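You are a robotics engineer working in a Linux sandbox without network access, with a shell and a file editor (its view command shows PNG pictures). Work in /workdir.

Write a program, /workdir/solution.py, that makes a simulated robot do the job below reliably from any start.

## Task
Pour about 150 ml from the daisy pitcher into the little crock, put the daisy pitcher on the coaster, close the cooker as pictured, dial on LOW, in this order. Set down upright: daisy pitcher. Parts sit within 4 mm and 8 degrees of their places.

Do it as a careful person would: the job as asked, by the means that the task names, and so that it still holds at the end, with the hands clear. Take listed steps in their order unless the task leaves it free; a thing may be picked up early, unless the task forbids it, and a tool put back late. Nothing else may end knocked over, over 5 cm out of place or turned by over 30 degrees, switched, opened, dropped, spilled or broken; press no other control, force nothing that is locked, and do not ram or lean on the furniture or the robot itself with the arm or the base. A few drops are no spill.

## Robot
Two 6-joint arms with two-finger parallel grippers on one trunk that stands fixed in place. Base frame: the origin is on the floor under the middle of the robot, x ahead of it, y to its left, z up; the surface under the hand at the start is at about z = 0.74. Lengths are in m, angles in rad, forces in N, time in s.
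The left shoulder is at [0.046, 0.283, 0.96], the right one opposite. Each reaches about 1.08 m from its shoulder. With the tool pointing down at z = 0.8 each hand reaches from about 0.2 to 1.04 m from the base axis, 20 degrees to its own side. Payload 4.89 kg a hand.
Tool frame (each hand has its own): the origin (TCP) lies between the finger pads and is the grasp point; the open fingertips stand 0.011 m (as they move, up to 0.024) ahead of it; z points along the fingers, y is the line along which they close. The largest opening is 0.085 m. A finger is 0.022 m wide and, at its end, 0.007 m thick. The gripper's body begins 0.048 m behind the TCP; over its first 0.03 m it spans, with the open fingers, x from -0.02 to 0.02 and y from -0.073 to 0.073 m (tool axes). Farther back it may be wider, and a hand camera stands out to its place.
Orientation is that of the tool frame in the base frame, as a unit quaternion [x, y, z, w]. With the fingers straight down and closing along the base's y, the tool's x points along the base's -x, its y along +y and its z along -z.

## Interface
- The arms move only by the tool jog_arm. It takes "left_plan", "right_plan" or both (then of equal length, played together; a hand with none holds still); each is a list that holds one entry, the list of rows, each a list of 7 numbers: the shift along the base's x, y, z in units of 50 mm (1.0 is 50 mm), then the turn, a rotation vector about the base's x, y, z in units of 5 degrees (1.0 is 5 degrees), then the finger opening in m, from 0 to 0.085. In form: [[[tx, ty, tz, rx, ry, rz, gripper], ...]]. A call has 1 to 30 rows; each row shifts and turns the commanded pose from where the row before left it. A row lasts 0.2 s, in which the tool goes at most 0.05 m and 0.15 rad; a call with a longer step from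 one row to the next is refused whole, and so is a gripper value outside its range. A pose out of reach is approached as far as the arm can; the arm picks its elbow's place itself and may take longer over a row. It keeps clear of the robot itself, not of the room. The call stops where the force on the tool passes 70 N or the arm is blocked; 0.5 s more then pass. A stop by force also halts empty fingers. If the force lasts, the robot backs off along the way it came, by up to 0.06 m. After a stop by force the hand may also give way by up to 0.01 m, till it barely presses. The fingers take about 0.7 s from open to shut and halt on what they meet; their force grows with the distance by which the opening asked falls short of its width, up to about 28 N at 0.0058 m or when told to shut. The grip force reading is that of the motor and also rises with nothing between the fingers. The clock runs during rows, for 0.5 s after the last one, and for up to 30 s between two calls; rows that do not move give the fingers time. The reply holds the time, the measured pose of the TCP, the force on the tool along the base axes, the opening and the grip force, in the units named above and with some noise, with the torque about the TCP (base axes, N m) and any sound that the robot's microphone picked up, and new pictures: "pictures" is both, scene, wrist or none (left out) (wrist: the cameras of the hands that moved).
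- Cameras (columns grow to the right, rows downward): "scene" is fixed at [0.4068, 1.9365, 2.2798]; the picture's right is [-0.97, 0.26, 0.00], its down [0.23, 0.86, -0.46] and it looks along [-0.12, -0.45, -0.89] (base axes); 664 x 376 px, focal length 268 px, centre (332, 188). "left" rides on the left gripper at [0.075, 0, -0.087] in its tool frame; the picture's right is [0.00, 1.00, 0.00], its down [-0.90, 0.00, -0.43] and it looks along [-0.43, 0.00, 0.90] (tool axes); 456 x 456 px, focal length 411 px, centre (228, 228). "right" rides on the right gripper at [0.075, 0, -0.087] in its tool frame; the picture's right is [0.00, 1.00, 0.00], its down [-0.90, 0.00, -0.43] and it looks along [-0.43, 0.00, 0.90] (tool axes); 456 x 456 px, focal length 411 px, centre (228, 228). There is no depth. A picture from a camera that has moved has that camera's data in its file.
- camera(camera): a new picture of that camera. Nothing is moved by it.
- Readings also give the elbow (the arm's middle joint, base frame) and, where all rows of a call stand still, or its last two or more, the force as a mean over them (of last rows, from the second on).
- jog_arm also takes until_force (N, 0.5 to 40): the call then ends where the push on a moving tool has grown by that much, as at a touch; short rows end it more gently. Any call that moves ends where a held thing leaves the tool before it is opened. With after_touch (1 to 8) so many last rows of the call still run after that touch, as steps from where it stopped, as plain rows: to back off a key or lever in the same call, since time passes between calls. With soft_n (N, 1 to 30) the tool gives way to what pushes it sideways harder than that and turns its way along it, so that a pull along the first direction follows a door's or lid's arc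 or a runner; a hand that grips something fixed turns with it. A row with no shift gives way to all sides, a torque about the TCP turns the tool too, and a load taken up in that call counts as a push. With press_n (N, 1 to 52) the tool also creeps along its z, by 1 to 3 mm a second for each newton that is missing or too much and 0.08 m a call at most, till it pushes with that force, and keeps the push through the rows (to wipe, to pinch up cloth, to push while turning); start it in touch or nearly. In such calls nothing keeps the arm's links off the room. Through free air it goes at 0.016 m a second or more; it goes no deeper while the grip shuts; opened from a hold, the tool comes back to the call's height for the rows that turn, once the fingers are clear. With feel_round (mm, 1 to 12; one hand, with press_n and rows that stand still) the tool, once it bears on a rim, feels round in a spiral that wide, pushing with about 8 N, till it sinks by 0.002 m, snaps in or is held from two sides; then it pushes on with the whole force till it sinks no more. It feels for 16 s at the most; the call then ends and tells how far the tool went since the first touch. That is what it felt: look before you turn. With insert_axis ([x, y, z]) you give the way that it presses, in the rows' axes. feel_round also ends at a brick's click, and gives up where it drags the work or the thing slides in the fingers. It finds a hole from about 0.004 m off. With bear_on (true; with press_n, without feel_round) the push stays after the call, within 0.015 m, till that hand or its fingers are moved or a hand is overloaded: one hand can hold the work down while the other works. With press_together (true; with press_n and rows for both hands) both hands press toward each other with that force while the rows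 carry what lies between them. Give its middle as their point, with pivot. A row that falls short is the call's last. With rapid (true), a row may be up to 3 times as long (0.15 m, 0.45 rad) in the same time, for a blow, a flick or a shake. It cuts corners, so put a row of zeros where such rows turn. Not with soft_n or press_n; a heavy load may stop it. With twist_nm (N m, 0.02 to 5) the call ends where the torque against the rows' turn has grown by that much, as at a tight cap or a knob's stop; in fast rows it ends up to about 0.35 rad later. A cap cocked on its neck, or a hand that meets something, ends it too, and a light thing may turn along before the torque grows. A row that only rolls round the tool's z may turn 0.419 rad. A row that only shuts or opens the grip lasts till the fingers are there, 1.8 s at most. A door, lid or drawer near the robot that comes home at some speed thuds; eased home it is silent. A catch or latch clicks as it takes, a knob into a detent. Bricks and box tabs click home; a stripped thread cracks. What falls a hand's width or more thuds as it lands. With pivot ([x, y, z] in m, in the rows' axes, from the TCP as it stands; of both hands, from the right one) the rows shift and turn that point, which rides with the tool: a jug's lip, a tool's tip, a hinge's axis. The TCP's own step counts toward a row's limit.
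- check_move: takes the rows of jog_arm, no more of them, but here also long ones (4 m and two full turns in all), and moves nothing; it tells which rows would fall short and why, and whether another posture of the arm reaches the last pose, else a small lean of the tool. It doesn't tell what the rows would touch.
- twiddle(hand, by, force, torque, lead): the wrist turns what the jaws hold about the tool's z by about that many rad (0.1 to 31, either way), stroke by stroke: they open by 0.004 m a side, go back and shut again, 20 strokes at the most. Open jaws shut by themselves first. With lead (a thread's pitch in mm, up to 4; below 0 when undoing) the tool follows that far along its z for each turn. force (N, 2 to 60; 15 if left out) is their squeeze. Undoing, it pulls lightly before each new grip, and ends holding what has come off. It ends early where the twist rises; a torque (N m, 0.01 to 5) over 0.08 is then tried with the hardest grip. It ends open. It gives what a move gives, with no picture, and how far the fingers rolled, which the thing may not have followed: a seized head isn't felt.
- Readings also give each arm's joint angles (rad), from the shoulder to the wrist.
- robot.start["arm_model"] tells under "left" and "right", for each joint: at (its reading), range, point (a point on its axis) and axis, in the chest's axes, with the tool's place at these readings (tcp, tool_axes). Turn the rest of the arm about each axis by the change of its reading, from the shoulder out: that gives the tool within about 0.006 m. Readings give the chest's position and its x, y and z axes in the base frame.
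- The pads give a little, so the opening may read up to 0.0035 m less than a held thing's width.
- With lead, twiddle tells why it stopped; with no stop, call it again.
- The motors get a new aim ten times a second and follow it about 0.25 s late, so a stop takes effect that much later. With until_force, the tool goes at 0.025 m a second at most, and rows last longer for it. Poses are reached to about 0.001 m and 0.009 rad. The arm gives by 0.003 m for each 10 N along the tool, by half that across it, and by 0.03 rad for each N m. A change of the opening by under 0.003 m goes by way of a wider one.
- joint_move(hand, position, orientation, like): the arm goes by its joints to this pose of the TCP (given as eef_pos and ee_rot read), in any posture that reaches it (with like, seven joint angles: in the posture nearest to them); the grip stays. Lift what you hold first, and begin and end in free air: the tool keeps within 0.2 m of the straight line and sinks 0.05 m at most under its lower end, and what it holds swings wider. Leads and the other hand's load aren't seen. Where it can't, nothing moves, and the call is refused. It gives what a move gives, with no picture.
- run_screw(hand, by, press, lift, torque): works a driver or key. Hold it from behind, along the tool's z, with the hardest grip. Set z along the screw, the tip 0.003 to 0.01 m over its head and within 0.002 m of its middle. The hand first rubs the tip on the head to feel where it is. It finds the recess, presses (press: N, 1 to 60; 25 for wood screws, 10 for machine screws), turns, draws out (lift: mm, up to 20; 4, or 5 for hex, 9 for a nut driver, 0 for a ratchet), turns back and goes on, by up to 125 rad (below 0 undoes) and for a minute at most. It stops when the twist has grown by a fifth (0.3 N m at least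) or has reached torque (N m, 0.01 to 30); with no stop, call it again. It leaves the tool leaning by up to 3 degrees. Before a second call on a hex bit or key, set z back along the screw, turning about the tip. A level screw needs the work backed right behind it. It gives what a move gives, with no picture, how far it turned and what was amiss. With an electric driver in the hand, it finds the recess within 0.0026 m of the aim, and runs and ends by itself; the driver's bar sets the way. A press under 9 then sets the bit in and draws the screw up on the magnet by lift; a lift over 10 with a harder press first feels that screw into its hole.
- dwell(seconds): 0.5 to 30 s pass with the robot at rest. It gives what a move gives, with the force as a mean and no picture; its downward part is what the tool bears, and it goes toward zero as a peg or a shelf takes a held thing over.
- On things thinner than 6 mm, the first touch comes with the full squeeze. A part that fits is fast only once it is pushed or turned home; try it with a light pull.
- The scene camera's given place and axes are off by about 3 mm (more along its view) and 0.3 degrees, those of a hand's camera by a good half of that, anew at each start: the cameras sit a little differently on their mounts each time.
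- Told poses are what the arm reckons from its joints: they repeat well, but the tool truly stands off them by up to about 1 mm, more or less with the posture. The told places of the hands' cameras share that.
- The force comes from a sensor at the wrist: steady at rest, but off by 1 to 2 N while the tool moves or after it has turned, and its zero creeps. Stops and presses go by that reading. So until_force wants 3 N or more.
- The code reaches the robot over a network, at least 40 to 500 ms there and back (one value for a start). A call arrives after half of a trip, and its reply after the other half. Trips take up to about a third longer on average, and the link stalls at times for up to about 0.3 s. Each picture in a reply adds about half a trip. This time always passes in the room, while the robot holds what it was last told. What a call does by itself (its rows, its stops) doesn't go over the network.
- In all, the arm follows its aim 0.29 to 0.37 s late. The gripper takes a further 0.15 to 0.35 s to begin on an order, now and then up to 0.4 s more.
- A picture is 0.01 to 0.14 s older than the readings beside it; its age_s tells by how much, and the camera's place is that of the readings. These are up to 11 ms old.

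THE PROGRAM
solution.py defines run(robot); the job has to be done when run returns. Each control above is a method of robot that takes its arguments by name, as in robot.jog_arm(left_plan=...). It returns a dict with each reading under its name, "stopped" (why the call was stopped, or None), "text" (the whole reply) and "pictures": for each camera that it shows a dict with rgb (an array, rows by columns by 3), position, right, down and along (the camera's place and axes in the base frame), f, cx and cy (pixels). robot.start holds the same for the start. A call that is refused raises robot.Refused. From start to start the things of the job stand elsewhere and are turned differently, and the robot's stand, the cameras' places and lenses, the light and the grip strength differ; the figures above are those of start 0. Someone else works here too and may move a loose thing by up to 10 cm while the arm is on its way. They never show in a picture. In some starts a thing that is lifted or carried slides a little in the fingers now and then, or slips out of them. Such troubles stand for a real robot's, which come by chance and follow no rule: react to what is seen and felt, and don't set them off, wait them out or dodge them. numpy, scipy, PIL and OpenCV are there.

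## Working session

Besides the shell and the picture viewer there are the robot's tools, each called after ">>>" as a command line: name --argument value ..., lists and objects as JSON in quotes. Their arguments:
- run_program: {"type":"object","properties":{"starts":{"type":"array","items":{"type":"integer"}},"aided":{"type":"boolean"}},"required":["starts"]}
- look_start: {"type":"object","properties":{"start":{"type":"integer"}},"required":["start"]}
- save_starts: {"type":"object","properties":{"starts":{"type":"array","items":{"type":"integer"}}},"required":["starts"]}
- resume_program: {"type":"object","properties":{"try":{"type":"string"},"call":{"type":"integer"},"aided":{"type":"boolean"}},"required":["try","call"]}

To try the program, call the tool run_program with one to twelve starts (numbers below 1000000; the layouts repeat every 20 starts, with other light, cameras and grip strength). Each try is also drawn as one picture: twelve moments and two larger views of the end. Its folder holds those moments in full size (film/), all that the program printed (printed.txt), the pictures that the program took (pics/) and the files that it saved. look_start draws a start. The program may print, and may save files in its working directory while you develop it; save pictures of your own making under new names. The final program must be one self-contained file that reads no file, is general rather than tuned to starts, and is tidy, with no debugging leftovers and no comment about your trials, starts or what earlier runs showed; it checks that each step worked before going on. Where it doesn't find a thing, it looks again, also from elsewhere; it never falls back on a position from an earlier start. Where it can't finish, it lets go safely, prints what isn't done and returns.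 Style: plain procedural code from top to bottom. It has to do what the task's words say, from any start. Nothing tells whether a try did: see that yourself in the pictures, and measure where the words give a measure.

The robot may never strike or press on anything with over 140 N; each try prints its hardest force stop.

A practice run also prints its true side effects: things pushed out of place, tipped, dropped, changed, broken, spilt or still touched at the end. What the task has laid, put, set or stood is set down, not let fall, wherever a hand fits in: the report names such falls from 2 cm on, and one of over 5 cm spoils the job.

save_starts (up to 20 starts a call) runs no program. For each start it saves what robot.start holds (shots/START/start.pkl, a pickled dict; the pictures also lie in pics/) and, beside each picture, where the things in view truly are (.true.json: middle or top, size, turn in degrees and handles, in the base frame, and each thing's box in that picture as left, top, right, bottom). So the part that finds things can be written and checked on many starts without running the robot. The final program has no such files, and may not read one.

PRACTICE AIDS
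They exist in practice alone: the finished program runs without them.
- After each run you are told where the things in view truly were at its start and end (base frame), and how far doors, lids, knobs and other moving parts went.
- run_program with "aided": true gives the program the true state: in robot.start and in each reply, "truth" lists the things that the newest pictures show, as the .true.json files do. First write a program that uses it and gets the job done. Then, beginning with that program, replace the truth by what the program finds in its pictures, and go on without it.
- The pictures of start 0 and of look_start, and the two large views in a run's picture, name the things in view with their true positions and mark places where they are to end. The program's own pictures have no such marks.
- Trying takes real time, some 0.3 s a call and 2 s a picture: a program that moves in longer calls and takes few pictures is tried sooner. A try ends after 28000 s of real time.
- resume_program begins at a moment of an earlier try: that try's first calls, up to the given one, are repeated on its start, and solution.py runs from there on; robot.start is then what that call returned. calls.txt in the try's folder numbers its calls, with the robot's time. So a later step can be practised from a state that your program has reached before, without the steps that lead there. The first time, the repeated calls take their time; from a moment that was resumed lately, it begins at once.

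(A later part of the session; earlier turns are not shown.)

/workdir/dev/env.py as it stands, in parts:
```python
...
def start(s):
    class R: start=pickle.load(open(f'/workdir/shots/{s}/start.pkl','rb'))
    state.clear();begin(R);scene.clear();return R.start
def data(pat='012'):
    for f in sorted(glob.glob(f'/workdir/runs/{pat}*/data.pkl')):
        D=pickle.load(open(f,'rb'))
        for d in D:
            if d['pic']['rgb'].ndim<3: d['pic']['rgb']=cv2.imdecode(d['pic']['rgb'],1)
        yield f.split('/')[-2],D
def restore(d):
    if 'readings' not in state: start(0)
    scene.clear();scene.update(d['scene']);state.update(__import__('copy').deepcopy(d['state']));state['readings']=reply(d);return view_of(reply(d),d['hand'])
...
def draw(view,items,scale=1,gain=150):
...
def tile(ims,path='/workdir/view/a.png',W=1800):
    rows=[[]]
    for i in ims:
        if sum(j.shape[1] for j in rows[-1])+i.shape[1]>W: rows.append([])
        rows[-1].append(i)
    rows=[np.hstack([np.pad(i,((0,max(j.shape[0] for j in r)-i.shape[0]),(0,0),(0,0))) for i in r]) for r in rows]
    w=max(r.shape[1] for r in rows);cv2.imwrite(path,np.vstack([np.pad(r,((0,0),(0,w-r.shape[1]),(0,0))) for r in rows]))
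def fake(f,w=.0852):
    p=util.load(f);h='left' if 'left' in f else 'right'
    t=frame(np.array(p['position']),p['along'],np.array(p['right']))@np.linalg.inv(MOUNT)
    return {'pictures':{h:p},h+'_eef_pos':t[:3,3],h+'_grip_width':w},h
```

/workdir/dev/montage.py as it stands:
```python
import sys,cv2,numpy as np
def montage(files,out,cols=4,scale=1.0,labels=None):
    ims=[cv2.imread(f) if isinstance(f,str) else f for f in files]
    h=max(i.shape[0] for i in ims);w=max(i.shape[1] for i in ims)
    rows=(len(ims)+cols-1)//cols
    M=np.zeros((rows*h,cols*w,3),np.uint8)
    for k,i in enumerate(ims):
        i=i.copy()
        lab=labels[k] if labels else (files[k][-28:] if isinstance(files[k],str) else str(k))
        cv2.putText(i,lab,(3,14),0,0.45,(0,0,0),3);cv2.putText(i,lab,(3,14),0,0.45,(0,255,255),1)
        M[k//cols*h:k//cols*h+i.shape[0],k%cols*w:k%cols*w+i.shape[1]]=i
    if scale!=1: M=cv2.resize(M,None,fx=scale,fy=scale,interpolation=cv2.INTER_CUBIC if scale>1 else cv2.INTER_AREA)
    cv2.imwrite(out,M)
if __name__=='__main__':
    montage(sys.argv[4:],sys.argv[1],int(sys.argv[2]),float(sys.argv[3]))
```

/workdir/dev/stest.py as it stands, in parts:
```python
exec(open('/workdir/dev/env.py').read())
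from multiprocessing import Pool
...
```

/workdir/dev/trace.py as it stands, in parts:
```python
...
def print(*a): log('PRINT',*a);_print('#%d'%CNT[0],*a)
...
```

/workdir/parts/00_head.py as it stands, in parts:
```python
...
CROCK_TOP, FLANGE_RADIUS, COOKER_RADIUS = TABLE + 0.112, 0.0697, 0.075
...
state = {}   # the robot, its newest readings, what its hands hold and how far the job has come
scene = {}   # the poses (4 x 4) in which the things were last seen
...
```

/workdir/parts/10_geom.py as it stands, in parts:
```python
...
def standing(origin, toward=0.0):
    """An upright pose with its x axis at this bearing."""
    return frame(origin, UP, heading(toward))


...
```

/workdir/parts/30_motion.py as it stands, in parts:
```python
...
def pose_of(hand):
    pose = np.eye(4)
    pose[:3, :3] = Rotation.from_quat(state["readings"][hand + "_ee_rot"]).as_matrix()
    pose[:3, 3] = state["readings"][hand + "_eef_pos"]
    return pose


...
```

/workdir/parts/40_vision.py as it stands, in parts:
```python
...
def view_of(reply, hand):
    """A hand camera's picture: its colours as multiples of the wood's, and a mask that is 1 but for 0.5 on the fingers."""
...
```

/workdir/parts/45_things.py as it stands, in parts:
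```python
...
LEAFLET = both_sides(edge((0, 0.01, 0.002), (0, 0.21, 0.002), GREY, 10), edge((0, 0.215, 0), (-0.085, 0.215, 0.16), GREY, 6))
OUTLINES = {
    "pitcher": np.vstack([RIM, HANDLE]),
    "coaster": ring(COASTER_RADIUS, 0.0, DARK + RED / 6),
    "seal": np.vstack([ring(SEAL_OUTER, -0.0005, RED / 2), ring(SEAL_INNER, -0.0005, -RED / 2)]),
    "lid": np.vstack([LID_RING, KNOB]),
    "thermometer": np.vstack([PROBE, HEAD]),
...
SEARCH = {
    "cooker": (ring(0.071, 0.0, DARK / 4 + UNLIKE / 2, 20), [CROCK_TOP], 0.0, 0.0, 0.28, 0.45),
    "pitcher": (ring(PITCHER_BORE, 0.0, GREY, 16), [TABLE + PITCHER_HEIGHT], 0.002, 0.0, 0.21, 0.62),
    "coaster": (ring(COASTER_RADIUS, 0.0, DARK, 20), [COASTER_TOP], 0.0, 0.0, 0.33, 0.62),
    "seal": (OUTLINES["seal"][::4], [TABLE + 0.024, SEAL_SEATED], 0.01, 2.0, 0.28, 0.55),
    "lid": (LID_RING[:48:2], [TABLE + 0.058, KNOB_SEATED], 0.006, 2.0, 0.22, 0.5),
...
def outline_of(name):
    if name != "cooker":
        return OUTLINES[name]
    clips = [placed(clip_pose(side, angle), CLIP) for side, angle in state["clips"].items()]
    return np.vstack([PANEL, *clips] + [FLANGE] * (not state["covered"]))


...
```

>>> run_program --starts '[40,41,42,43,44,45,46,50,52,55,57,58]' --aided true

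```text
start 40: the program ran to its end; ended at 104 s after 19 calls; force stops 0; side effects: none; picture: runs/014_start40/film.png
truly, at the start (base frame, m): daisy pitcher middle [0.828, -0.072, 0.8], turned 155.0 degrees; little crock middle [0.718, 0.102, 0.811], turned -135.0 degrees; coaster top [0.799, 0.339, 0.746], turned 45.0 degrees; little slow cooker middle [0.698, 0.123, 0.788], turned -135.0 degrees; lid seal middle [0.561, -0.053, 0.764], turned -138.0 degrees; little cooker lid middle [0.437, 0.055, 0.775], turned -134.0 degrees; dial thermometer middle [0.694, -0.08, 0.755], turned 52.0 degrees; right lid clip middle [0.64, 0.024, 0.833], turned to 70.0 degrees (shut 0.0, open 70.0)
truly, at the end (base frame, m): daisy pitcher middle [0.828, -0.072, 0.8], turned 155.0 degrees; little crock middle [0.718, 0.102, 0.811], turned -135.0 degrees; coaster top [0.799, 0.339, 0.746], turned 45.0 degrees; little slow cooker middle [0.698, 0.123, 0.788], turned -135.0 degrees; lid seal middle [0.561, -0.053, 0.764], turned -138.0 degrees; little cooker lid middle [0.437, 0.055, 0.775], turned -134.0 degrees
truly, parts that move: right lid clip turns from 0 (shut) to 70 (open) degrees: 70 at the start, 70 to 70 on the way, 70 at the end; left lid clip turns from 0 (shut) to 70 (open) degrees: 70 at the start, 70 to 70 on the way, 70 at the end; little cooker dial turns from 0 (shut) to 180 (open) degrees: 0 at the start, 0 to 0 on the way, 0 at the end
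#19 The job is done.

start 41: the program ran to its end; ended at 108 s after 20 calls; force stops 0; side effects: none; picture: runs/014_start41/film.png
truly, at the start (base frame, m): daisy pitcher middle [0.836, -0.079, 0.8], turned -128.0 degrees; little crock middle [0.647, -0.11, 0.811], turned -135.0 degrees; coaster top [0.728, 0.127, 0.746], turned 45.0 degrees; little slow cooker middle [0.627, -0.089, 0.788], turned -135.0 degrees; lid seal middle [0.463, -0.316, 0.764], turned -135.0 degrees; little cooker lid middle [0.352, -0.18, 0.775], turned -145.0 degrees; dial thermometer middle [0.555, -0.424, 0.755], turned -123.0 degrees; slow cooker leaflet middle [0.824, -0.465, 0.873], turned -150.0 degrees; right lid clip middle [0.569, -0.188, 0.833], turned to 70.0 degrees (shut 0.0, open 70.0)
truly, at the end (base frame, m): daisy pitcher middle [0.836, -0.079, 0.8], turned -128.0 degrees; little crock middle [0.647, -0.11, 0.811], turned -135.0 degrees; coaster top [0.728, 0.127, 0.746], turned 45.0 degrees; little slow cooker middle [0.627, -0.089, 0.788], turned -135.0 degrees; lid seal middle [0.463, -0.316, 0.764], turned -135.0 degrees; little cooker lid middle [0.352, -0.18, 0.775], turned -145.0 degrees; dial thermometer middle [0.555, -0.424, 0.755], turned -123.0 degrees
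truly, parts that move: right lid clip turns from 0 (shut) to 70 (open) degrees: 70 at the start, 70 to 70 on the way, 70 at the end; left lid clip turns from 0 (shut) to 70 (open) degrees: 70 at the start, 70 to 70 on the way, 70 at the end; little cooker dial turns from 0 (shut) to 180 (open) degrees: 0 at the start, 0 to 0 on the way, 0 at the end
#20 The job is done.

start 42: the program ran to its end; ended at 118 s after 26 calls; force stops 0; side effects: none; picture: runs/014_start42/film.png
truly, at the start (base frame, m): daisy pitcher middle [0.609, 0.324, 0.8], turned 95.0 degrees; little crock middle [0.485, 0.38, 0.811], turned -90.0 degrees; coaster top [0.439, 0.637, 0.746], turned 44.0 degrees; little slow cooker middle [0.457, 0.38, 0.788], turned -90.0 degrees; lid seal middle [0.5, 0.129, 0.764], turned -100.0 degrees; little cooker lid middle [0.323, 0.129, 0.775], turned -95.0 degrees; dial thermometer middle [0.66, 0.183, 0.751], turned -147.0 degrees; left lid clip middle [0.485, 0.49, 0.833], turned to 70.0 degrees (shut 0.0, open 70.0); right lid clip middle [0.485, 0.27, 0.833], turned to 70.0 degrees (shut 0.0, open 70.0); little cooker dial middle [0.383, 0.38, 0.777], turned to 0.0 degrees (shut 0.0, open 180.0); drying board middle [0.465, 0.134, 0.767], turned -100.0 degrees
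truly, at the end (base frame, m): daisy pitcher middle [0.609, 0.324, 0.8], turned 95.0 degrees; little crock middle [0.485, 0.38, 0.811], turned -90.0 degrees; coaster top [0.439, 0.637, 0.746], turned 44.0 degrees; little slow cooker middle [0.457, 0.38, 0.788], turned -90.0 degrees; lid seal middle [0.5, 0.129, 0.764], turned -100.0 degrees; dial thermometer middle [0.66, 0.183, 0.751], turned -147.0 degrees
truly, parts that move: left lid clip turns from 0 (shut) to 70 (open) degrees: 70 at the start, 70 to 70 on the way, 70 at the end; right lid clip turns from 0 (shut) to 70 (open) degrees: 70 at the start, 70 to 70 on the way, 70 at the end; little cooker dial turns from 0 (shut) to 180 (open) degrees: 0 at the start, 0 to 0 on the way, 0 at the end
#26 The job is done.

start 43: the program ran to its end; ended at 96 s after 20 calls; force stops 0; side effects: none; picture: runs/014_start43/film.png
truly, at the start (base frame, m): daisy pitcher middle [0.835, 0.177, 0.8], turned -137.0 degrees; little crock middle [0.682, 0.067, 0.811], turned -135.0 degrees; coaster top [0.764, 0.304, 0.746], turned 45.0 degrees; little slow cooker middle [0.662, 0.087, 0.788], turned -135.0 degrees; lid seal middle [0.518, -0.126, 0.764], turned -135.0 degrees; little cooker lid middle [0.38, -0.036, 0.775], turned -53.0 degrees; dial thermometer middle [0.679, -0.149, 0.75], turned 19.0 degrees; right lid clip middle [0.604, -0.011, 0.833], turned to 70.0 degrees (shut 0.0, open 70.0); drying board middle [0.493, -0.101, 0.767], turned -135.0 degrees
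truly, at the end (base frame, m): daisy pitcher middle [0.835, 0.177, 0.8], turned -137.0 degrees; little crock middle [0.682, 0.067, 0.811], turned -135.0 degrees; coaster top [0.764, 0.304, 0.746], turned 45.0 degrees; little slow cooker middle [0.662, 0.087, 0.788], turned -135.0 degrees; lid seal middle [0.518, -0.126, 0.764], turned -135.0 degrees; little cooker lid middle [0.38, -0.036, 0.775], turned -53.0 degrees
truly, parts that move: right lid clip turns from 0 (shut) to 70 (open) degrees: 70 at the start, 70 to 70 on the way, 70 at the end; left lid clip turns from 0 (shut) to 70 (open) degrees: 70 at the start, 70 to 70 on the way, 70 at the end; little cooker dial turns from 0 (shut) to 180 (open) degrees: 0 at the start, 0 to 0 on the way, 0 at the end
#20 The job is done.

start 44: the program ran to its end; ended at 147 s after 34 calls; force stops 0; side effects: none; picture: runs/014_start44/film.png
truly, at the start (base frame, m): daisy pitcher middle [0.802, 0.125, 0.8], turned -137.0 degrees; little crock middle [0.647, -0.039, 0.811], turned -135.0 degrees; coaster top [0.728, 0.198, 0.746], turned 45.0 degrees; little slow cooker middle [0.627, -0.019, 0.788], turned -135.0 degrees; lid seal middle [0.471, -0.232, 0.764], turned -134.0 degrees; little cooker lid middle [0.36, -0.118, 0.775], turned 133.0 degrees; dial thermometer middle [0.455, 0.026, 0.75], turned -74.0 degrees; right lid clip middle [0.569, -0.117, 0.833], turned to 70.0 degrees (shut 0.0, open 70.0); left lid clip middle [0.725, 0.039, 0.833], turned to 70.0 degrees (shut 0.0, open 70.0); drying board middle [0.446, -0.207, 0.767], turned -134.0 degrees; little cooker dial middle [0.575, 0.033, 0.777], turned to 0.0 degrees (shut 0.0, open 180.0)
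truly, at the end (base frame, m): daisy pitcher middle [0.802, 0.125, 0.8], turned -137.0 degrees; little crock middle [0.647, -0.039, 0.811], turned -135.0 degrees; coaster top [0.728, 0.198, 0.746], turned 45.0 degrees; little slow cooker middle [0.627, -0.019, 0.788], turned -135.0 degrees; lid seal middle [0.471, -0.232, 0.764], turned -134.0 degrees; little cooker lid middle [0.36, -0.118, 0.775], turned 133.0 degrees; dial thermometer middle [0.455, 0.026, 0.75], turned -74.0 degrees; second light switch rocker middle [0.722, -0.741, 1.193], turned to 7.0 degrees (shut -7.0, open 7.0); light switch rocker middle [0.741, -0.722, 1.193], turned to 7.0 degrees (shut -7.0, open 7.0)
truly, parts that move: right lid clip turns from 0 (shut) to 70 (open) degrees: 70 at the start, 70 to 70 on the way, 70 at the end; left lid clip turns from 0 (shut) to 70 (open) degrees: 70 at the start, 70 to 70 on the way, 70 at the end; little cooker dial turns from 0 (shut) to 180 (open) degrees: 0 at the start, 0 to 0 on the way, 0 at the end; second light switch rocker turns from -7 (shut) to 7 (open) degrees: 7 at the start, 7 to 7 on the way, 7 at the end; light switch rocker turns from -7 (shut) to 7 (open) degrees: 7 at the start, 7 to 7 on the way, 7 at the end
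#34 The job is done.

start 45: the program ran to its end; ended at 397 s after 104 calls; force stops 0; side effects: none; picture: runs/014_start45/film.png
truly, at the start (base frame, m): daisy pitcher middle [0.81, 0.103, 0.8], turned 64.0 degrees; little crock middle [0.682, -0.004, 0.811], turned -135.0 degrees; coaster top [0.764, 0.233, 0.746], turned 45.0 degrees; little slow cooker middle [0.662, 0.016, 0.788], turned -135.0 degrees; lid seal middle [0.527, -0.192, 0.764], turned -133.0 degrees; little cooker lid middle [0.428, -0.021, 0.774], turned 156.0 degrees; dial thermometer middle [0.755, -0.172, 0.75], turned 171.0 degrees; right lid clip middle [0.604, -0.082, 0.833], turned to 70.0 degrees (shut 0.0, open 70.0); little cooker dial middle [0.61, 0.068, 0.777], turned to 0.0 degrees (shut 0.0, open 180.0); left lid clip middle [0.76, 0.074, 0.833], turned to 70.0 degrees (shut 0.0, open 70.0); drying board middle [0.501, -0.168, 0.767], turned -133.0 degrees
truly, at the end (base frame, m): daisy pitcher middle [0.81, 0.103, 0.8], turned 64.0 degrees; little crock middle [0.682, -0.004, 0.811], turned -135.0 degrees; coaster top [0.764, 0.233, 0.746], turned 45.0 degrees; little slow cooker middle [0.662, 0.016, 0.788], turned -135.0 degrees; lid seal middle [0.527, -0.192, 0.764], turned -133.0 degrees; little cooker lid middle [0.428, -0.021, 0.774], turned 156.0 degrees; dial thermometer middle [0.755, -0.172, 0.75], turned 171.0 degrees
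truly, parts that move: right lid clip turns from 0 (shut) to 70 (open) degrees: 70 at the start, 70 to 70 on the way, 70 at the end; little cooker dial turns from 0 (shut) to 180 (open) degrees: 0 at the start, 0 to 0 on the way, 0 at the end; left lid clip turns from 0 (shut) to 70 (open) degrees: 70 at the start, 70 to 70 on the way, 70 at the end
#61 Trouble: the lid is nowhere to be seen.
#104 The job is done.

start 46: the program ran to its end; ended at 102 s after 20 calls; force stops 0; side effects: none; picture: runs/014_start46/film.png
truly, at the start (base frame, m): daisy pitcher middle [0.895, 0.171, 0.8], turned 154.0 degrees; little crock middle [0.753, 0.067, 0.811], turned -135.0 degrees; coaster top [0.834, 0.304, 0.746], turned 45.0 degrees; little slow cooker middle [0.733, 0.087, 0.788], turned -135.0 degrees; lid seal middle [0.615, -0.108, 0.764], turned -138.0 degrees; little cooker lid middle [0.471, 0.006, 0.775], turned 135.0 degrees; dial thermometer middle [0.658, -0.208, 0.76], turned 148.0 degrees; right lid clip middle [0.675, -0.011, 0.833], turned to 70.0 degrees (shut 0.0, open 70.0); drying board middle [0.592, -0.082, 0.767], turned -138.0 degrees
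truly, at the end (base frame, m): daisy pitcher middle [0.895, 0.171, 0.8], turned 154.0 degrees; little crock middle [0.753, 0.067, 0.811], turned -135.0 degrees; coaster top [0.834, 0.304, 0.746], turned 45.0 degrees; little slow cooker middle [0.733, 0.087, 0.788], turned -135.0 degrees; lid seal middle [0.615, -0.108, 0.764], turned -138.0 degrees; little cooker lid middle [0.471, 0.006, 0.775], turned 135.0 degrees; dial thermometer middle [0.658, -0.208, 0.76], turned 148.0 degrees
truly, parts that move: right lid clip turns from 0 (shut) to 70 (open) degrees: 70 at the start, 70 to 70 on the way, 70 at the end; left lid clip turns from 0 (shut) to 70 (open) degrees: 70 at the start, 70 to 70 on the way, 70 at the end; little cooker dial turns from 0 (shut) to 180 (open) degrees: 0 at the start, 0 to 0 on the way, 0 at the end
#20 The job is done.

start 50: the program ran to its end; ended at 108 s after 20 calls; force stops 0; side effects: none; picture: runs/014_start50/film.png
truly, at the start (base frame, m): daisy pitcher middle [0.937, 0.099, 0.8], turned -144.0 degrees; little crock middle [0.788, -0.039, 0.811], turned -135.0 degrees; coaster top [0.87, 0.198, 0.746], turned 45.0 degrees; little slow cooker middle [0.768, -0.019, 0.788], turned -135.0 degrees; lid seal middle [0.591, -0.218, 0.764], turned -136.0 degrees; little cooker lid middle [0.439, -0.12, 0.775], turned -77.0 degrees; dial thermometer middle [0.818, -0.207, 0.75], turned 18.0 degrees; right lid clip middle [0.71, -0.117, 0.833], turned to 70.0 degrees (shut 0.0, open 70.0); drying board middle [0.567, -0.192, 0.767], turned -136.0 degrees
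truly, at the end (base frame, m): daisy pitcher middle [0.937, 0.099, 0.8], turned -144.0 degrees; little crock middle [0.788, -0.039, 0.811], turned -135.0 degrees; coaster top [0.87, 0.198, 0.746], turned 45.0 degrees; little slow cooker middle [0.768, -0.019, 0.788], turned -135.0 degrees; lid seal middle [0.591, -0.218, 0.764], turned -136.0 degrees; little cooker lid middle [0.439, -0.12, 0.775], turned -77.0 degrees; dial thermometer middle [0.818, -0.207, 0.75], turned 18.0 degrees
truly, parts that move: right lid clip turns from 0 (shut) to 70 (open) degrees: 70 at the start, 70 to 70 on the way, 70 at the end; left lid clip turns from 0 (shut) to 70 (open) degrees: 70 at the start, 70 to 70 on the way, 70 at the end; little cooker dial turns from 0 (shut) to 180 (open) degrees: 0 at the start, 0 to 0 on the way, 0 at the end
#20 The job is done.

start 52: the program ran to its end; ended at 96 s after 19 calls; force stops 0; side effects: none; picture: runs/014_start52/film.png
truly, at the start (base frame, m): daisy pitcher middle [0.833, -0.148, 0.8], turned -9.0 degrees; little crock middle [0.788, 0.032, 0.811], turned -135.0 degrees; coaster top [0.945, 0.227, 0.746], turned 33.0 degrees; little slow cooker middle [0.768, 0.052, 0.788], turned -135.0 degrees; lid seal middle [0.601, -0.158, 0.764], turned -138.0 degrees; little cooker lid middle [0.46, -0.055, 0.775], turned -46.0 degrees; dial thermometer middle [0.759, -0.232, 0.75], turned 118.0 degrees; little cooker dial middle [0.716, 0.104, 0.777], turned to 0.0 degrees (shut 0.0, open 180.0); right lid clip middle [0.71, -0.046, 0.833], turned to 70.0 degrees (shut 0.0, open 70.0); left lid clip middle [0.866, 0.11, 0.833], turned to 70.0 degrees (shut 0.0, open 70.0)
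truly, at the end (base frame, m): daisy pitcher middle [0.833, -0.148, 0.8], turned -9.0 degrees; little crock middle [0.788, 0.032, 0.811], turned -135.0 degrees; coaster top [0.945, 0.227, 0.746], turned 33.0 degrees; little slow cooker middle [0.768, 0.052, 0.788], turned -135.0 degrees; lid seal middle [0.601, -0.158, 0.764], turned -138.0 degrees; little cooker lid middle [0.46, -0.055, 0.775], turned -46.0 degrees; dial thermometer middle [0.759, -0.232, 0.75], turned 118.0 degrees
truly, parts that move: little cooker dial turns from 0 (shut) to 180 (open) degrees: 0 at the start, 0 to 0 on the way, 0 at the end; right lid clip turns from 0 (shut) to 70 (open) degrees: 70 at the start, 70 to 70 on the way, 70 at the end; left lid clip turns from 0 (shut) to 70 (open) degrees: 70 at the start, 70 to 70 on the way, 70 at the end
#19 The job is done.

start 55: the program ran to its end; ended at 119 s after 22 calls; force stops 0; side effects: none; picture: runs/014_start55/film.png
truly, at the start (base frame, m): daisy pitcher middle [1.007, 0.039, 0.8], turned -129.0 degrees; little crock middle [0.824, -0.004, 0.811], turned -135.0 degrees; coaster top [0.905, 0.233, 0.746], turned 45.0 degrees; little slow cooker middle [0.804, 0.016, 0.788], turned -135.0 degrees; lid seal middle [0.637, -0.179, 0.764], turned -130.0 degrees; little cooker lid middle [0.528, -0.086, 0.775], turned -130.0 degrees; dial thermometer middle [0.794, -0.233, 0.755], turned 120.0 degrees
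truly, at the end (base frame, m): daisy pitcher middle [1.007, 0.039, 0.8], turned -129.0 degrees; little crock middle [0.824, -0.004, 0.811], turned -135.0 degrees; coaster top [0.905, 0.233, 0.746], turned 45.0 degrees; little slow cooker middle [0.804, 0.016, 0.788], turned -135.0 degrees; lid seal middle [0.637, -0.179, 0.764], turned -130.0 degrees; little cooker lid middle [0.528, -0.086, 0.775], turned -130.0 degrees; dial thermometer middle [0.794, -0.233, 0.755], turned 120.0 degrees
truly, parts that move: left lid clip turns from 0 (shut) to 70 (open) degrees: 70 at the start, 70 to 70 on the way, 70 at the end; little cooker dial turns from 0 (shut) to 180 (open) degrees: 0 at the start, 0 to 0 on the way, 0 at the end; right lid clip turns from 0 (shut) to 70 (open) degrees: 70 at the start, 70 to 70 on the way, 70 at the end
#22 The job is done.

start 57: the program ran to its end; ended at 140 s after 34 calls; force stops 0; side effects: none; picture: runs/014_start57/film.png
truly, at the start (base frame, m): daisy pitcher middle [0.636, 0.191, 0.8], turned -111.0 degrees; little crock middle [0.535, 0.03, 0.811], turned -90.0 degrees; coaster top [0.425, 0.255, 0.746], turned 90.0 degrees; little slow cooker middle [0.507, 0.03, 0.788], turned -90.0 degrees; lid seal middle [0.523, -0.25, 0.764], turned -90.0 degrees; little cooker lid middle [0.34, -0.237, 0.775], turned 47.0 degrees; dial thermometer middle [0.558, -0.052, 0.75], turned 87.0 degrees; right lid clip middle [0.535, -0.08, 0.833], turned to 70.0 degrees (shut 0.0, open 70.0); left lid clip middle [0.535, 0.14, 0.833], turned to 70.0 degrees (shut 0.0, open 70.0); drying board middle [0.488, -0.25, 0.767], turned -90.0 degrees
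truly, at the end (base frame, m): daisy pitcher middle [0.636, 0.191, 0.8], turned -111.0 degrees; little crock middle [0.535, 0.03, 0.811], turned -90.0 degrees; coaster top [0.425, 0.255, 0.746], turned 90.0 degrees; little slow cooker middle [0.507, 0.03, 0.788], turned -90.0 degrees; lid seal middle [0.523, -0.25, 0.764], turned -90.0 degrees; little cooker lid middle [0.34, -0.237, 0.775], turned 47.0 degrees; dial thermometer middle [0.558, -0.052, 0.75], turned 87.0 degrees
truly, parts that move: right lid clip turns from 0 (shut) to 70 (open) degrees: 70 at the start, 70 to 70 on the way, 70 at the end; left lid clip turns from 0 (shut) to 70 (open) degrees: 70 at the start, 70 to 70 on the way, 70 at the end; little cooker dial turns from 0 (shut) to 180 (open) degrees: 0 at the start, 0 to 0 on the way, 0 at the end
#34 The job is done.

start 58: the program ran to its end; ended at 136 s after 28 calls; force stops 0; side effects: none; picture: runs/014_start58/film.png
truly, at the start (base frame, m): daisy pitcher middle [0.851, 0.133, 0.8], turned -160.0 degrees; little crock middle [0.682, -0.004, 0.811], turned -135.0 degrees; coaster top [0.764, 0.233, 0.746], turned 45.0 degrees; little slow cooker middle [0.662, 0.016, 0.788], turned -135.0 degrees; lid seal middle [0.511, -0.189, 0.764], turned -146.0 degrees; little cooker lid middle [0.402, -0.035, 0.775], turned 110.0 degrees; dial thermometer middle [0.571, -0.319, 0.755], turned -75.0 degrees; right lid clip middle [0.604, -0.082, 0.833], turned to 70.0 degrees (shut 0.0, open 70.0); drying board middle [0.491, -0.16, 0.767], turned -146.0 degrees; little cooker dial middle [0.61, 0.068, 0.777], turned to 0.0 degrees (shut 0.0, open 180.0); left lid clip middle [0.76, 0.074, 0.833], turned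 to 70.0 degrees (shut 0.0, open 70.0)
truly, at the end (base frame, m): daisy pitcher middle [0.851, 0.133, 0.8], turned -160.0 degrees; little crock middle [0.682, -0.004, 0.811], turned -135.0 degrees; coaster top [0.764, 0.233, 0.746], turned 45.0 degrees; little slow cooker middle [0.662, 0.016, 0.788], turned -135.0 degrees; lid seal middle [0.511, -0.189, 0.764], turned -146.0 degrees; little cooker lid middle [0.402, -0.035, 0.775], turned 110.0 degrees; dial thermometer middle [0.571, -0.319, 0.755], turned -75.0 degrees
truly, parts that move: right lid clip turns from 0 (shut) to 70 (open) degrees: 70 at the start, 70 to 70 on the way, 70 at the end; little cooker dial turns from 0 (shut) to 180 (open) degrees: 0 at the start, 0 to 0 on the way, 0 at the end; left lid clip turns from 0 (shut) to 70 (open) degrees: 70 at the start, 70 to 70 on the way, 70 at the end
#28 The job is done.
```

```bash
cd /workdir; cut -c1-190 runs/014_start40/log.txt; grep -h "find_leaflet \|find_board" runs/014*/log.txt | grep -v "^  " | cut -c1-150
```

```text
#0 0 sight cooker 0.58 [0.7192 0.1051 0.852 ] err [1.2 3.1] tilt 0.0/0 (1.1s)
#0 0 sight cooker 0.34 [0.7106 0.094  0.852 ] err [-7.4 -8. ] tilt 0.0/0 (1.1s)
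  .1 7.1 l18 [0.7097, 0.1455, 0.983] F[-2.1, -2.6, 0.6] w0.0853 0 survey>find>look_at>travel 
#1 0 MOVED coaster [ 0.  0. -3.] since #1 [0.799 0.339 0.743] -135.0 0
  .2 8.3 l1 [0.7098, 0.1454, 0.9833] F[-2.1, -2.2, 1.0] w0.0853 0 survey>find>look_at 
#2 7 MOVED coaster [0. 0. 3.] since #1 [0.799 0.339 0.746] 45.0 
#2 7 MOVED coaster [ 0.  0. -3.] since #2 [0.799 0.339 0.743] -135.0 0
#2 8 sight cooker 0.54 [0.7184 0.1024 0.852 ] err [0.4 0.4] tilt 0.0/0 (1.1s)
  .3 12.8 l8 [0.7746, 0.1993, 1.1908] F[-2.5, -3.3, 0.0] w0.0853 0 survey>overview>look_at>travel 
#3 8 MOVED coaster [0. 0. 3.] since #2 [0.799 0.339 0.746] 45.0 
  .4 14.0 l1 [0.7746, 0.1992, 1.1907] F[-2.6, -3.4, 0.2] w0.0853 0 survey>overview>look_at 
  .5 17.7 l9 [0.7231, -0.0626, 1.1914] F[-1.8, -2.9, 0.4] w0.0853 0 survey>find_leaflet>overview>look_at>travel 
  .6 18.9 l1 [0.7231, -0.0623, 1.1916] F[-2.0, -3.2, 0.1] w0.0853 0 survey>find_leaflet>overview>look_at 
#6 19 find_leaflet [ 0.8838 -0.1626  0.74  ] 131 sup 0.90 true {} (2.7s)
#6 19 sight pitcher 0.36 [0.4647 0.1514 0.859 ] err [-380.8  222.9   -1. ] tilt 0.0/0 (1.1s)
#6 19 sight pitcher 0.42 [ 0.8123 -0.0667  0.8612] err [1.8 4.2 1.2] tilt 0.0/0 (1.0s)
#6 19 sight pitcher 0.69 [ 0.8121 -0.0628  0.8603] err [-0.4  1.1  0.3] tilt 0.0/0 (1.0s)
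#6 19 sight pitcher 0.87 [ 0.8128 -0.0651  0.8605] err [ 0.7 -0.2  0.5] tilt 0.0/0 (1.0s)
  .7 28.7 l9 [0.8067, -0.0391, 0.9473] F[-2.8, -3.4, 1.1] w0.0853 0 survey>find>look_at>travel 
#7 19 MOVED coaster [ 0.  0. -3.] since #7 [0.799 0.339 0.743] -135.0 0
  .8 29.9 l1 [0.8066, -0.0392, 0.9471] F[-2.6, -3.4, 0.7] w0.0853 0 survey>find>look_at 
#8 29 MOVED coaster [0. 0. 3.] since #7 [0.799 0.339 0.746] 45.0 
#8 29 MOVED coaster [ 0.  0. -3.] since #8 [0.799 0.339 0.743] -135.0 0
#8 30 sight pitcher 0.89 [ 0.8124 -0.065   0.8584] err [ 0.3 -0.4 -1.6] tilt 0.0/0 (1.0s)
#8 30 sight coaster 0.86 [0.8011 0.3391 0.746 ] err [2.1 0.1] tilt 0.0/0 (0.8s)
#8 30 sight coaster 0.38 [ 0.8377 -0.0594  0.746 ] err [  38.7 -398.4] tilt 0.0/0 (0.8s)
#8 30 sight coaster 0.83 [0.8    0.3383 0.746 ] err [ 1.  -0.7] tilt 0.0/0 (0.8s)
#8 30 sight coaster 0.44 [0.419  0.0615 0.746 ] err [-380.  -277.5] tilt 0.0/0 (0.8s)
  .9 38.6 l15 [0.7754, 0.3544, 0.9647] F[-2.2, -3.8, 0.8] w0.0853 0 survey>find>look_at>travel 
#9 30 MOVED coaster [0. 0. 3.] since #8 [0.799 0.339 0.746] 45.0 
#9 30 MOVED coaster [ 0.  0. -3.] since #9 [0.799 0.339 0.743] -135.0 0
  .10 39.9 l1 [0.7754, 0.3542, 0.9645] F[-2.2, -4.3, 0.5] w0.0853 0 survey>find>look_at 
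#10 39 MOVED coaster [0. 0. 3.] since #9 [0.799 0.339 0.746] 45.0 
#10 39 MOVED coaster [ 0.  0. -3.] since #10 [0.799 0.339 0.743] -135.0 0
#10 40 sight coaster 0.84 [0.7997 0.339  0.746 ] err [ 0.7 -0. ] tilt 0.0/0 (0.8s)
#10 40 sight seal 0.34 [0.4351 0.0882 0.8401] err [-125.9  141.2   72.1] tilt 0.7/0 (2.4s)
#10 40 sight seal 0.94 [ 0.5616 -0.0557  0.7671] err [ 0.6 -2.7 -0.9] tilt 0.3/0 (2.4s)
#10 40 sight seal 0.23 [0.6008 0.1076 0.8696] err [ 39.8 160.5 101.6] tilt 2.0/0 (2.4s)
#10 40 sight seal 0.78 [ 0.5621 -0.0533  0.7649] err [ 1.1 -0.2 -3.1] tilt 1.2/0 (2.2s)
  .11 54.3 r14 [0.5769, -0.0818, 0.9361] F[-0.2, -0.3, -2.2] w0.0853 0 survey>find>look_at>travel 
#11 40 MOVED coaster [0. 0. 3.] since #10 [0.799 0.339 0.746] 45.0 
#11 40 MOVED coaster [ 0.  0. -3.] since #11 [0.799 0.339 0.743] -135.0 0
  .12 55.6 r1 [0.5764, -0.0818, 0.9363] F[-0.6, 0.4, -3.2] w0.0853 0 survey>find>look_at 
#12 54 MOVED coaster [0. 0. 3.] since #11 [0.799 0.339 0.746] 45.0 
#12 54 MOVED coaster [ 0.  0. -3.] since #12 [0.799 0.339 0.743] -135.0 0
#12 56 sight seal 0.90 [ 0.5608 -0.0543  0.7666] err [-0.2 -1.2 -1.4] tilt 0.3/0 (2.3s)
#12 56 find_board [ 0.665  -0.1006  0.795 ] 133 (0.3s)
#12 56 sight lid 0.66 [0.4401 0.0542 0.7952] err [ 2.9 -0.5 -4.8] tilt 0.7/0 (2.4s)
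#12 56 sight lid 0.85 [0.4382 0.0542 0.7952] err [ 1.5 -0.2 -4.8] tilt 1.6/0 (2.6s)
#12 56 sight lid 0.32 [0.7194 0.1591 0.8962] err [282.8 103.7  96.2] tilt 1.3/0 (2.6s)
#12 56 sight lid 0.36 [0.4334 0.0571 0.7909] err [-4.3  2.3 -9.1] tilt 1.7/0 (2.6s)
  .13 71.5 r6 [0.4543, 0.0291, 0.8836] F[-0.3, -0.8, -2.6] w0.0853 0 survey>find>look_at>travel 
#13 56 MOVED coaster [0. 0. 3.] since #12 [0.799 0.339 0.746] 45.0 
#13 56 MOVED coaster [ 0.  0. -3.] since #13 [0.799 0.339 0.743] -135.0 0
  .14 72.8 r1 [0.4541, 0.0286, 0.8832] F[-0.6, -0.4, -2.4] w0.0853 0 survey>find>look_at 
#14 72 MOVED coaster [0. 0. 3.] since #13 [0.799 0.339 0.746] 45.0 
#14 72 MOVED coaster [ 0.  0. -3.] since #14 [0.799 0.339 0.743] -135.0 0
#14 73 sight lid 0.96 [0.4365 0.0549 0.7997] err [-0.5 -0.2 -0.3] tilt 0.2/0 (2.7s)
#14 73 sight thermometer 0.38 [0.6078 0.1672 0.76  ] err [-49.  284.2  -2.4](old) tilt 8.0/87 (1.5s)
#14 73 sight thermometer 0.70 [ 0.7377 -0.1149  0.76  ] err [ 3.6 -1.  -2.4](old) tilt 8.0/87 (1.5s)
#14 73 sight thermometer 0.81 [ 0.7377 -0.1103  0.76  ] err [ 0.5 -0.5 -2.4](old) tilt 8.0/87 (1.5s)
#14 73 sight thermometer 0.75 [ 0.7373 -0.113   0.76  ] err [ 1.6 -1.1 -2.4](old) tilt 8.0/87 (1.5s)
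  .15 85.9 r12 [0.6856, -0.1138, 0.9112] F[0.0, -0.9, -4.5] w0.0853 0 survey>find>look_at>travel 
#15 73 MOVED coaster [0. 0. 3.] since #14 [0.799 0.339 0.746] 45.0 
#15 73 MOVED coaster [ 0.  0. -3.] since #15 [0.799 0.339 0.743] -135.0 0
  .16 87.1 r1 [0.6854, -0.1139, 0.9112] F[-0.1, -0.6, -4.1] w0.0853 0 survey>find>look_at 
#16 86 MOVED coaster [0. 0. 3.] since #15 [0.799 0.339 0.746] 45.0 
#16 86 MOVED coaster [ 0.  0. -3.] since #16 [0.799 0.339 0.743] -135.0 0
#16 87 sight thermometer 0.67 [ 0.7367 -0.1133  0.76  ] err [ 1.6 -0.7 -2.4] tilt 8.0/87 (1.4s)
  .17 95.8 r30 [0.4083, -0.5135, 1.2195] F[0.3, -0.8, -1.4] w0.0853 0 park>travel 
#17 87 MOVED coaster [0. 0. 3.] since #16 [0.799 0.339 0.746] 45.0 
#17 87 MOVED coaster [ 0.  0. -3.] since #17 [0.799 0.339 0.743] -135.0 0
  .18 102.9 l30 [0.4134, 0.5144, 1.2184] F[-0.1, -0.8, -0.4] w0.0853 0 park>travel 
#18 96 MOVED coaster [0. 0. 3.] since #17 [0.799 0.339 0.746] 45.0 
  .19 104.3 l2 [0.408, 0.5132, 1.2201] F[-0.1, -0.6, 0.1] w0.0853 0 park>travel 
#19 104 PRINT The job is done.
#6 19 find_leaflet [ 0.8838 -0.1626  0.74  ] 131 sup 0.90 true {} (2.7s)
#12 56 find_board [ 0.665  -0.1006  0.795 ] 133 (0.3s)
#6 19 find_leaflet [ 0.7815 -0.3796  0.74  ] 120 sup 0.92 true {'centre': [0.824, -0.465, 0.873], 'yaw': -150.0} (2.8s)
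#13 64 find_board [ 0.5678 -0.3587  0.795 ] 135 (0.3s)
#6 18 find_leaflet [0.7399 0.2586 0.74  ] -177 sup 0.79 true {'centre': [0.835, 0.268, 0.873], 'yaw': -87.0} (2.8s)
#12 51 find_board [0.6104 0.1568 0.795 ] 171 (0.3s)
#6 16 find_leaflet [ 0.8137 -0.2029  0.74  ] 124 sup 0.87 true {'centre': [0.865, -0.283, 0.873], 'yaw': -145.0} (2.9s)
#12 51 find_board [ 0.6236 -0.1665  0.795 ] 136 (0.3s)
#7 22 find_leaflet [ 0.7755 -0.3137  0.74  ] 133 sup 0.88 true {'centre': [0.842, -0.381, 0.873], 'yaw': -137.0} (2.8s)
#13 56 find_board [ 0.5784 -0.2713  0.795 ] 137 (0.3s)
#6 18 find_leaflet [ 0.8657 -0.268   0.74  ] 137 sup 0.87 true {'centre': [0.936, -0.333, 0.873], 'yaw': -133.0} (2.8s)
#14 64 find_board [ 0.6332 -0.2314  0.795 ] 137 (0.3s)
#67 244 find_leaflet [ 0.8675 -0.266   0.74  ] 137 sup 0.85 true {'centre': [0.936, -0.333, 0.873], 'yaw': -133.0} (6.4s)
#73 266 find_board [ 0.6335 -0.2314  0.795 ] 137 (0.2s)
#8 22 find_leaflet [ 0.9004 -0.2027  0.74  ] 133 sup 0.89 true {} (3.6s)
#14 61 find_board [ 0.7179 -0.1563  0.795 ] 132 (0.2s)
#8 23 find_leaflet [ 0.9066 -0.294   0.74  ] 133 sup 0.87 true {'centre': [0.968, -0.367, 0.873], 'yaw': -137.0} (3.7s)
#14 63 find_board [ 0.6958 -0.2622  0.795 ] 134 (0.3s)
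#6 21 find_leaflet [ 0.8951 -0.2463  0.74  ] 142 sup 0.83 true {'centre': [0.973, -0.301, 0.873], 'yaw': -128.0} (3.3s)
#12 55 find_board [ 0.6258 -0.0296  0.795 ] -124 (0.3s)
#10 36 find_leaflet [ 0.9263 -0.2538  0.74  ] 129 sup 0.90 true {'centre': [0.985, -0.329, 0.873], 'yaw': -141.0} (3.8s)
#16 76 find_board [ 0.7456 -0.211   0.795 ] 140 (0.2s)
#6 16 find_leaflet [ 0.7855 -0.0769  0.74  ] -179 sup 0.83 true {'centre': [0.882, -0.08, 0.873], 'yaw': -89.0} (3.1s)
#12 52 find_board [ 0.6282 -0.2047  0.795 ] -180 (0.2s)
#6 18 find_leaflet [ 0.7717 -0.2748  0.74  ] 133 sup 0.88 true {'centre': [0.838, -0.343, 0.873], 'yaw': -136.0} (2.9s)
#14 62 find_board [ 0.6079 -0.2498  0.795 ] 125 (0.3s)
```

```bash
cd /workdir && cat > dev/looks.py <<'E'
exec(open('/workdir/dev/env.py').read())
# usage: looks.py PAT 'condition on d,n' [max]
ims=[]
for n,D in data(sys.argv[1]):
    for d in D:
        if 'mount' not in d['state'] or not eval(sys.argv[2]): continue
        v=restore(d);it=[(outline_of(k),p) for k,p in scene.items() if k in SEARCH]
        it+=[(OUTLINES[k],pose_of(h)@p) for h,(k,p) in state['held'].items()]+[(LEAFLET,p) for k,p in scene.items() if k=='leaflet']
        im=draw(v,it if len(sys.argv)<5 else []);cv2.putText(im,'%s #%d %s %s'%(n[9:],d['n'],d['hand'][0],d['label'][-30:]),(5,16),0,.5,(255,255,255),1);ims.append(im)
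print(len(ims));tile(ims[:int(sys.argv[3])],W=1830)
E
grep "sight lid" runs/014_start45/log.txt | head -12 | cut -c1-130; grep "sight therm" runs/014_start{44,57}/log.txt | cut -c18-140; python3 dev/looks.py 014_start45 "14<d['n']<30" 8
```

```text
#14 64 sight lid 0.30 [0.8572 0.0902 0.8867] err [426.3 113.2  88. ] tilt 8.1/10 (2.5s)
#14 64 sight lid 0.51 [ 0.4268 -0.0154  0.7923] err [-1.3  2.5 -6.5] tilt 7.2/10 (2.5s)
#14 64 sight lid 0.31 [0.7329 0.0274 0.8922] err [305.4  48.2  93.2] tilt 1.1/10 (2.4s)
#14 64 sight lid 0.24 [ 0.5039 -0.1491  0.7988] err [  75.5 -127.8   -0.2] tilt 1.0/10 (2.4s)
#16 81 sight lid 0.33 [ 0.4271 -0.0258  0.7988] err [-0.7 -5.1 -0.2] tilt 0.7/10 (2.2s)
#18 86 sight lid 0.37 [ 0.429  -0.0256  0.7984] err [ 0.4 -4.9 -0.6] tilt 1.7/10 (2.2s)
#20 93 sight lid 0.36 [ 0.6848 -0.0045  0.8896] err [256.6  17.3  90.7] tilt 1.8/10 (2.2s)
#22 98 sight lid 0.29 [ 0.6481 -0.005   0.8932] err [220.7  16.5  94.2] tilt 1.9/10 (2.0s)
#24 104 sight lid 0.30 [ 0.6799 -0.0051  0.9019] err [252.7  16.1 102.9] tilt 2.0/10 (1.8s)
#26 109 sight lid 0.31 [ 0.6823 -0.0036  0.8904] err [254.1  17.1  91.4] tilt 0.7/10 (1.9s)
#28 113 sight lid 0.33 [ 0.6687 -0.0043  0.8938] err [239.6  17.1  94.8] tilt 2.7/10 (2.1s)
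#30 120 sight lid 0.34 [0.6549 0.0151 0.8854] err [228.4  35.8  86.4] tilt 3.5/10 (1.8s)
log.txt:#15 73 sight thermometer 0.32 [ 0.4566 -0.0994  0.76  ] err [ 40.2 -89.8   2.6] tilt 8.0/82 (1.5s)
log.txt:#15 73 sight thermometer 0.38 [1.02   0.0256 0.76  ] err [616.2  11.    2.6] tilt 8.0/82 (1.5s)
log.txt:#15 73 sight thermometer 0.33 [ 0.8944 -0.1839  0.76  ] err [ 479.9 -243.3    2.6] tilt 8.0/82 (1.5s)
log.txt:#15 73 sight thermometer 0.39 [ 0.6303 -0.2685  0.76  ] err [ 140.2 -333.6    2.6] tilt 8.0/82 (1.4s)
log.txt:#17 86 sight thermometer 0.33 [ 0.6257 -0.2736  0.76  ] err [ 135.3 -338.3    2.6] tilt 8.0/82 (1.5s)
log.txt:#19 90 sight thermometer 0.32 [ 0.6254 -0.2742  0.76  ] err [ 134.8 -338.8    2.6] tilt 8.0/82 (1.4s)
log.txt:#21 98 sight thermometer 0.26 [0.9295 0.0357 0.76  ] err [502.2 -34.8   2.6] tilt 8.0/82 (1.3s)
log.txt:#24 112 sight thermometer 0.30 [ 0.9053 -0.1979  0.76  ] err [ 483.3 -264.7    2.6] tilt 8.0/82 (1.3s)
log.txt:#26 119 sight thermometer 0.43 [0.5344 0.026  0.76  ] err [110.6  42.2   2.6] tilt 8.0/82 (1.3s)
log.txt:#30 133 sight thermometer 0.39 [0.43  0.022 0.76 ] err [26.   8.7  2.6] tilt 8.0/82 (1.2s)
log.txt:#32 138 sight thermometer 0.89 [0.4053 0.0131 0.76  ] err [1.  0.6 2.6] tilt 8.0/82 (1.0s)
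log.txt:#28 110 sight thermometer 0.30 [0.7691 0.077  0.76  ] err [263.2 134.9   2.6] tilt 8.0/82 (1.0s)
log.txt:#28 110 sight thermometer 0.60 [ 0.6029 -0.0315  0.76  ] err [-2.6 -1.7  2.6] tilt 8.0/82 (1.0s)
log.txt:#28 110 sight thermometer 0.36 [ 0.4955 -0.1672  0.76  ] err [ -13.1 -132.8    2.6] tilt 8.0/82 (1.0s)
log.txt:#28 110 sight thermometer 0.50 [ 0.6099 -0.0284  0.76  ] err [4.3 1.5 2.6] tilt 8.0/82 (1.0s)
log.txt:#28 110 sight thermometer 0.33 [ 0.6567 -0.1636  0.76  ] err [  46.2 -113.8    2.6] tilt 8.0/82 (1.0s)
log.txt:#28 110 sight thermometer 0.46 [ 0.3159 -0.1766  0.76  ] err [-260.2  -75.4    2.6] tilt 8.0/82 (1.0s)
log.txt:#32 130 sight thermometer 0.70 [ 0.6053 -0.0292  0.76  ] err [0.1 0.  2.6] tilt 8.0/82 (1.0s)
7
```

View /workdir/view/a.png

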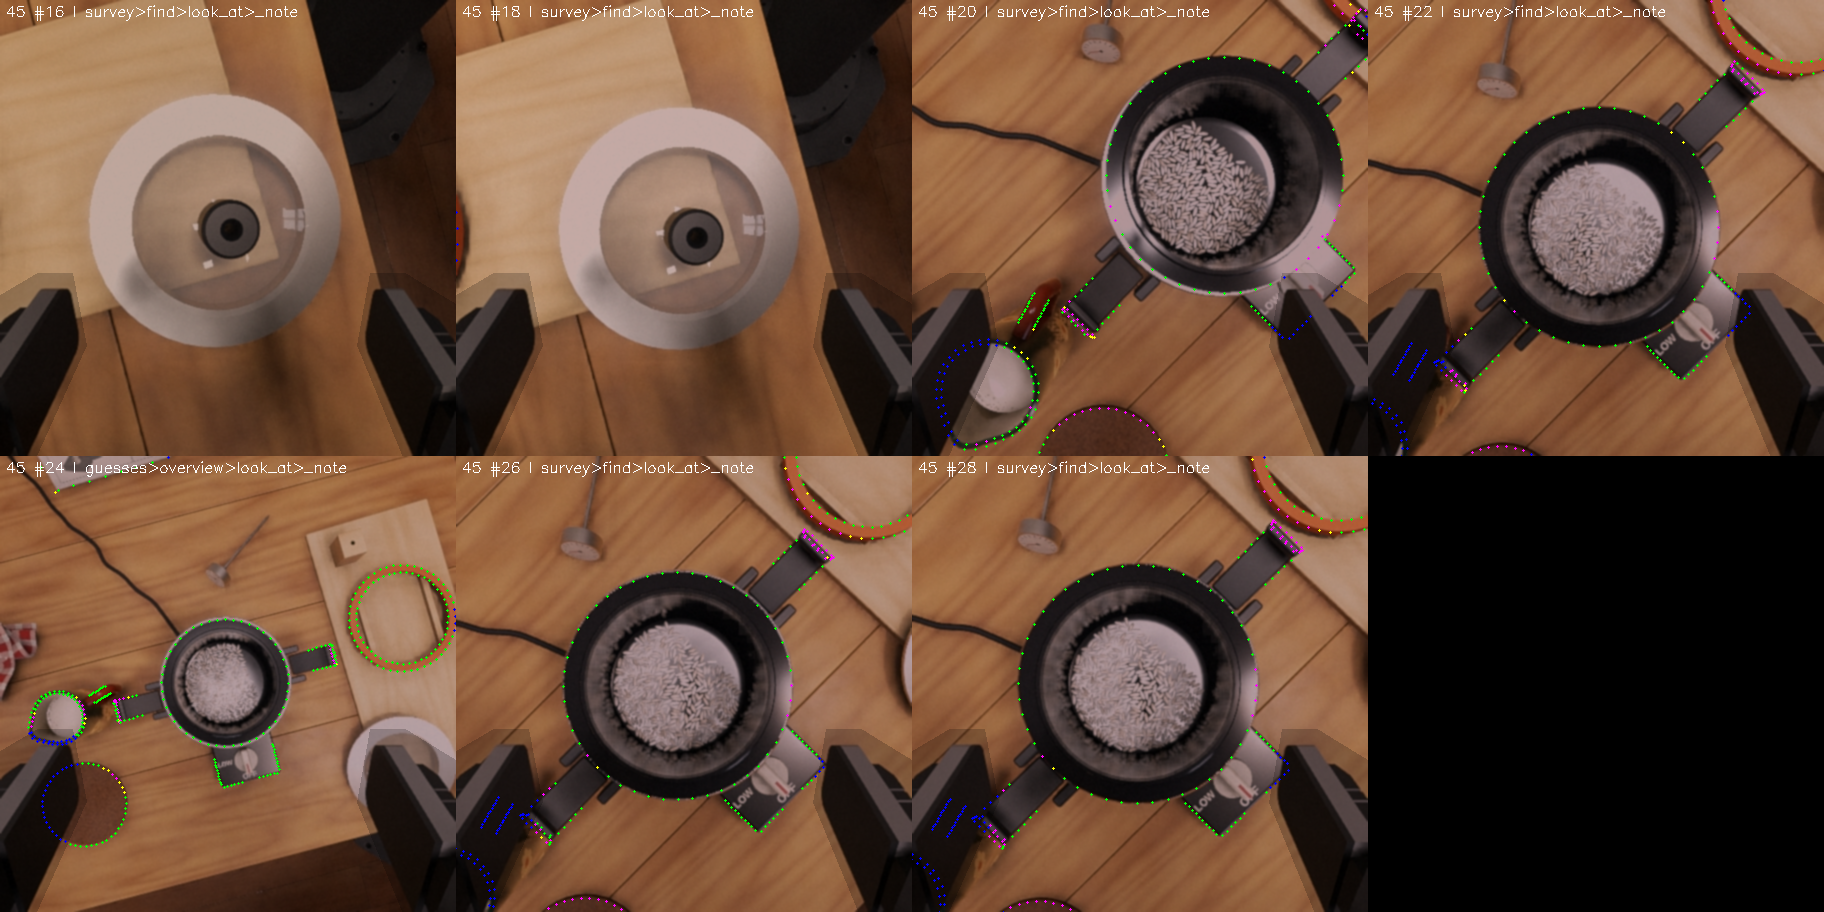

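```bash
cd /workdir && ls runs/; ls runs/009*/pics runs/010*/pics runs/011*/pics | grep png | tr '\n' ' '; python3 dev/show.py 009_start1 "*" ":" 6 0.66 2>&1 | tail -3; cat dev/show.py
```

```text
002_start3
003_start3
004_start3
005_start3
006_start3
007_start1
008_start1
009_start1
010_start1
011_start20
011_start26
011_start35
011_start37
012_start20
012_start21
012_start22
012_start26
012_start32
012_start37
014_start40
014_start41
014_start42
014_start43
014_start44
014_start45
014_start46
014_start50
014_start52
014_start55
014_start57
014_start58
050_right.png 067_right.png 086_left.png 103_right.png 117_left.png 050_right.png 054_right.png 060_right.png 000_left.png 000_right.png 000_scene.png 000_left.png 000_right.png 000_scene.png 000_left.png 000_right.png 000_scene.png 000_left.png 000_right.png 000_scene.png   File "/workdir/dev/montage.py", line 4, in montage
    h=max(i.shape[0] for i in ims);w=max(i.shape[1] for i in ims)
ValueError: max() iterable argument is empty
import glob,cv2,sys,os
sys.path.insert(0,os.path.dirname(__file__))
from montage import montage
# usage: show.py run cam slice cols scale [flip] 
run=sys.argv[1]
run=sorted(glob.glob('/workdir/runs/*'))[-1] if run=='last' else sorted(glob.glob(f'/workdir/runs/{run}*'))[-1]
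cam=sys.argv[2]
f=sorted(x for x in glob.glob(run+'/pics/*.png') if (cam=='w' and 'scene' not in x) or cam in os.path.basename(x))
sel=sys.argv[3]
if ':' in sel: f=eval('f['+sel+']')
else: f=[x for x in f if int(os.path.basename(x).split('_')[0]) in eval('['+sel+']')]
ims=[cv2.imread(x) for x in f]
if len(sys.argv)>6 and sys.argv[6]=='f': ims=[i[::-1,::-1] for i in ims]
montage(ims,'/workdir/view/a.png',int(sys.argv[4]),float(sys.argv[5]),[os.path.basename(x)[:-4] for x in f])
print(run,len(f))
```

```bash
cd /workdir && cat > dev/clipv.py <<'E'
exec(open('/workdir/dev/env.py').read())
start(1);C=standing([.647,-.110,CROCK_TOP],135.);ims=[]
for f in sorted(glob.glob('runs/009*/pics/*.png')+glob.glob('runs/010*/pics/*.png')+glob.glob('runs/007*/pics/*t.png'))[2:]:
    r,h=fake(f);v=view_of(r,h)
    im=draw(v,[]);cv2.putText(im,f[5:8]+f[-14:],(5,16),0,.6,(255,255,255),2);ims.append(cv2.resize(im,(300,300),interpolation=cv2.INTER_AREA))
tile(ims,W=1830)
E
python3 dev/clipv.py
```

```text
(no output)
```

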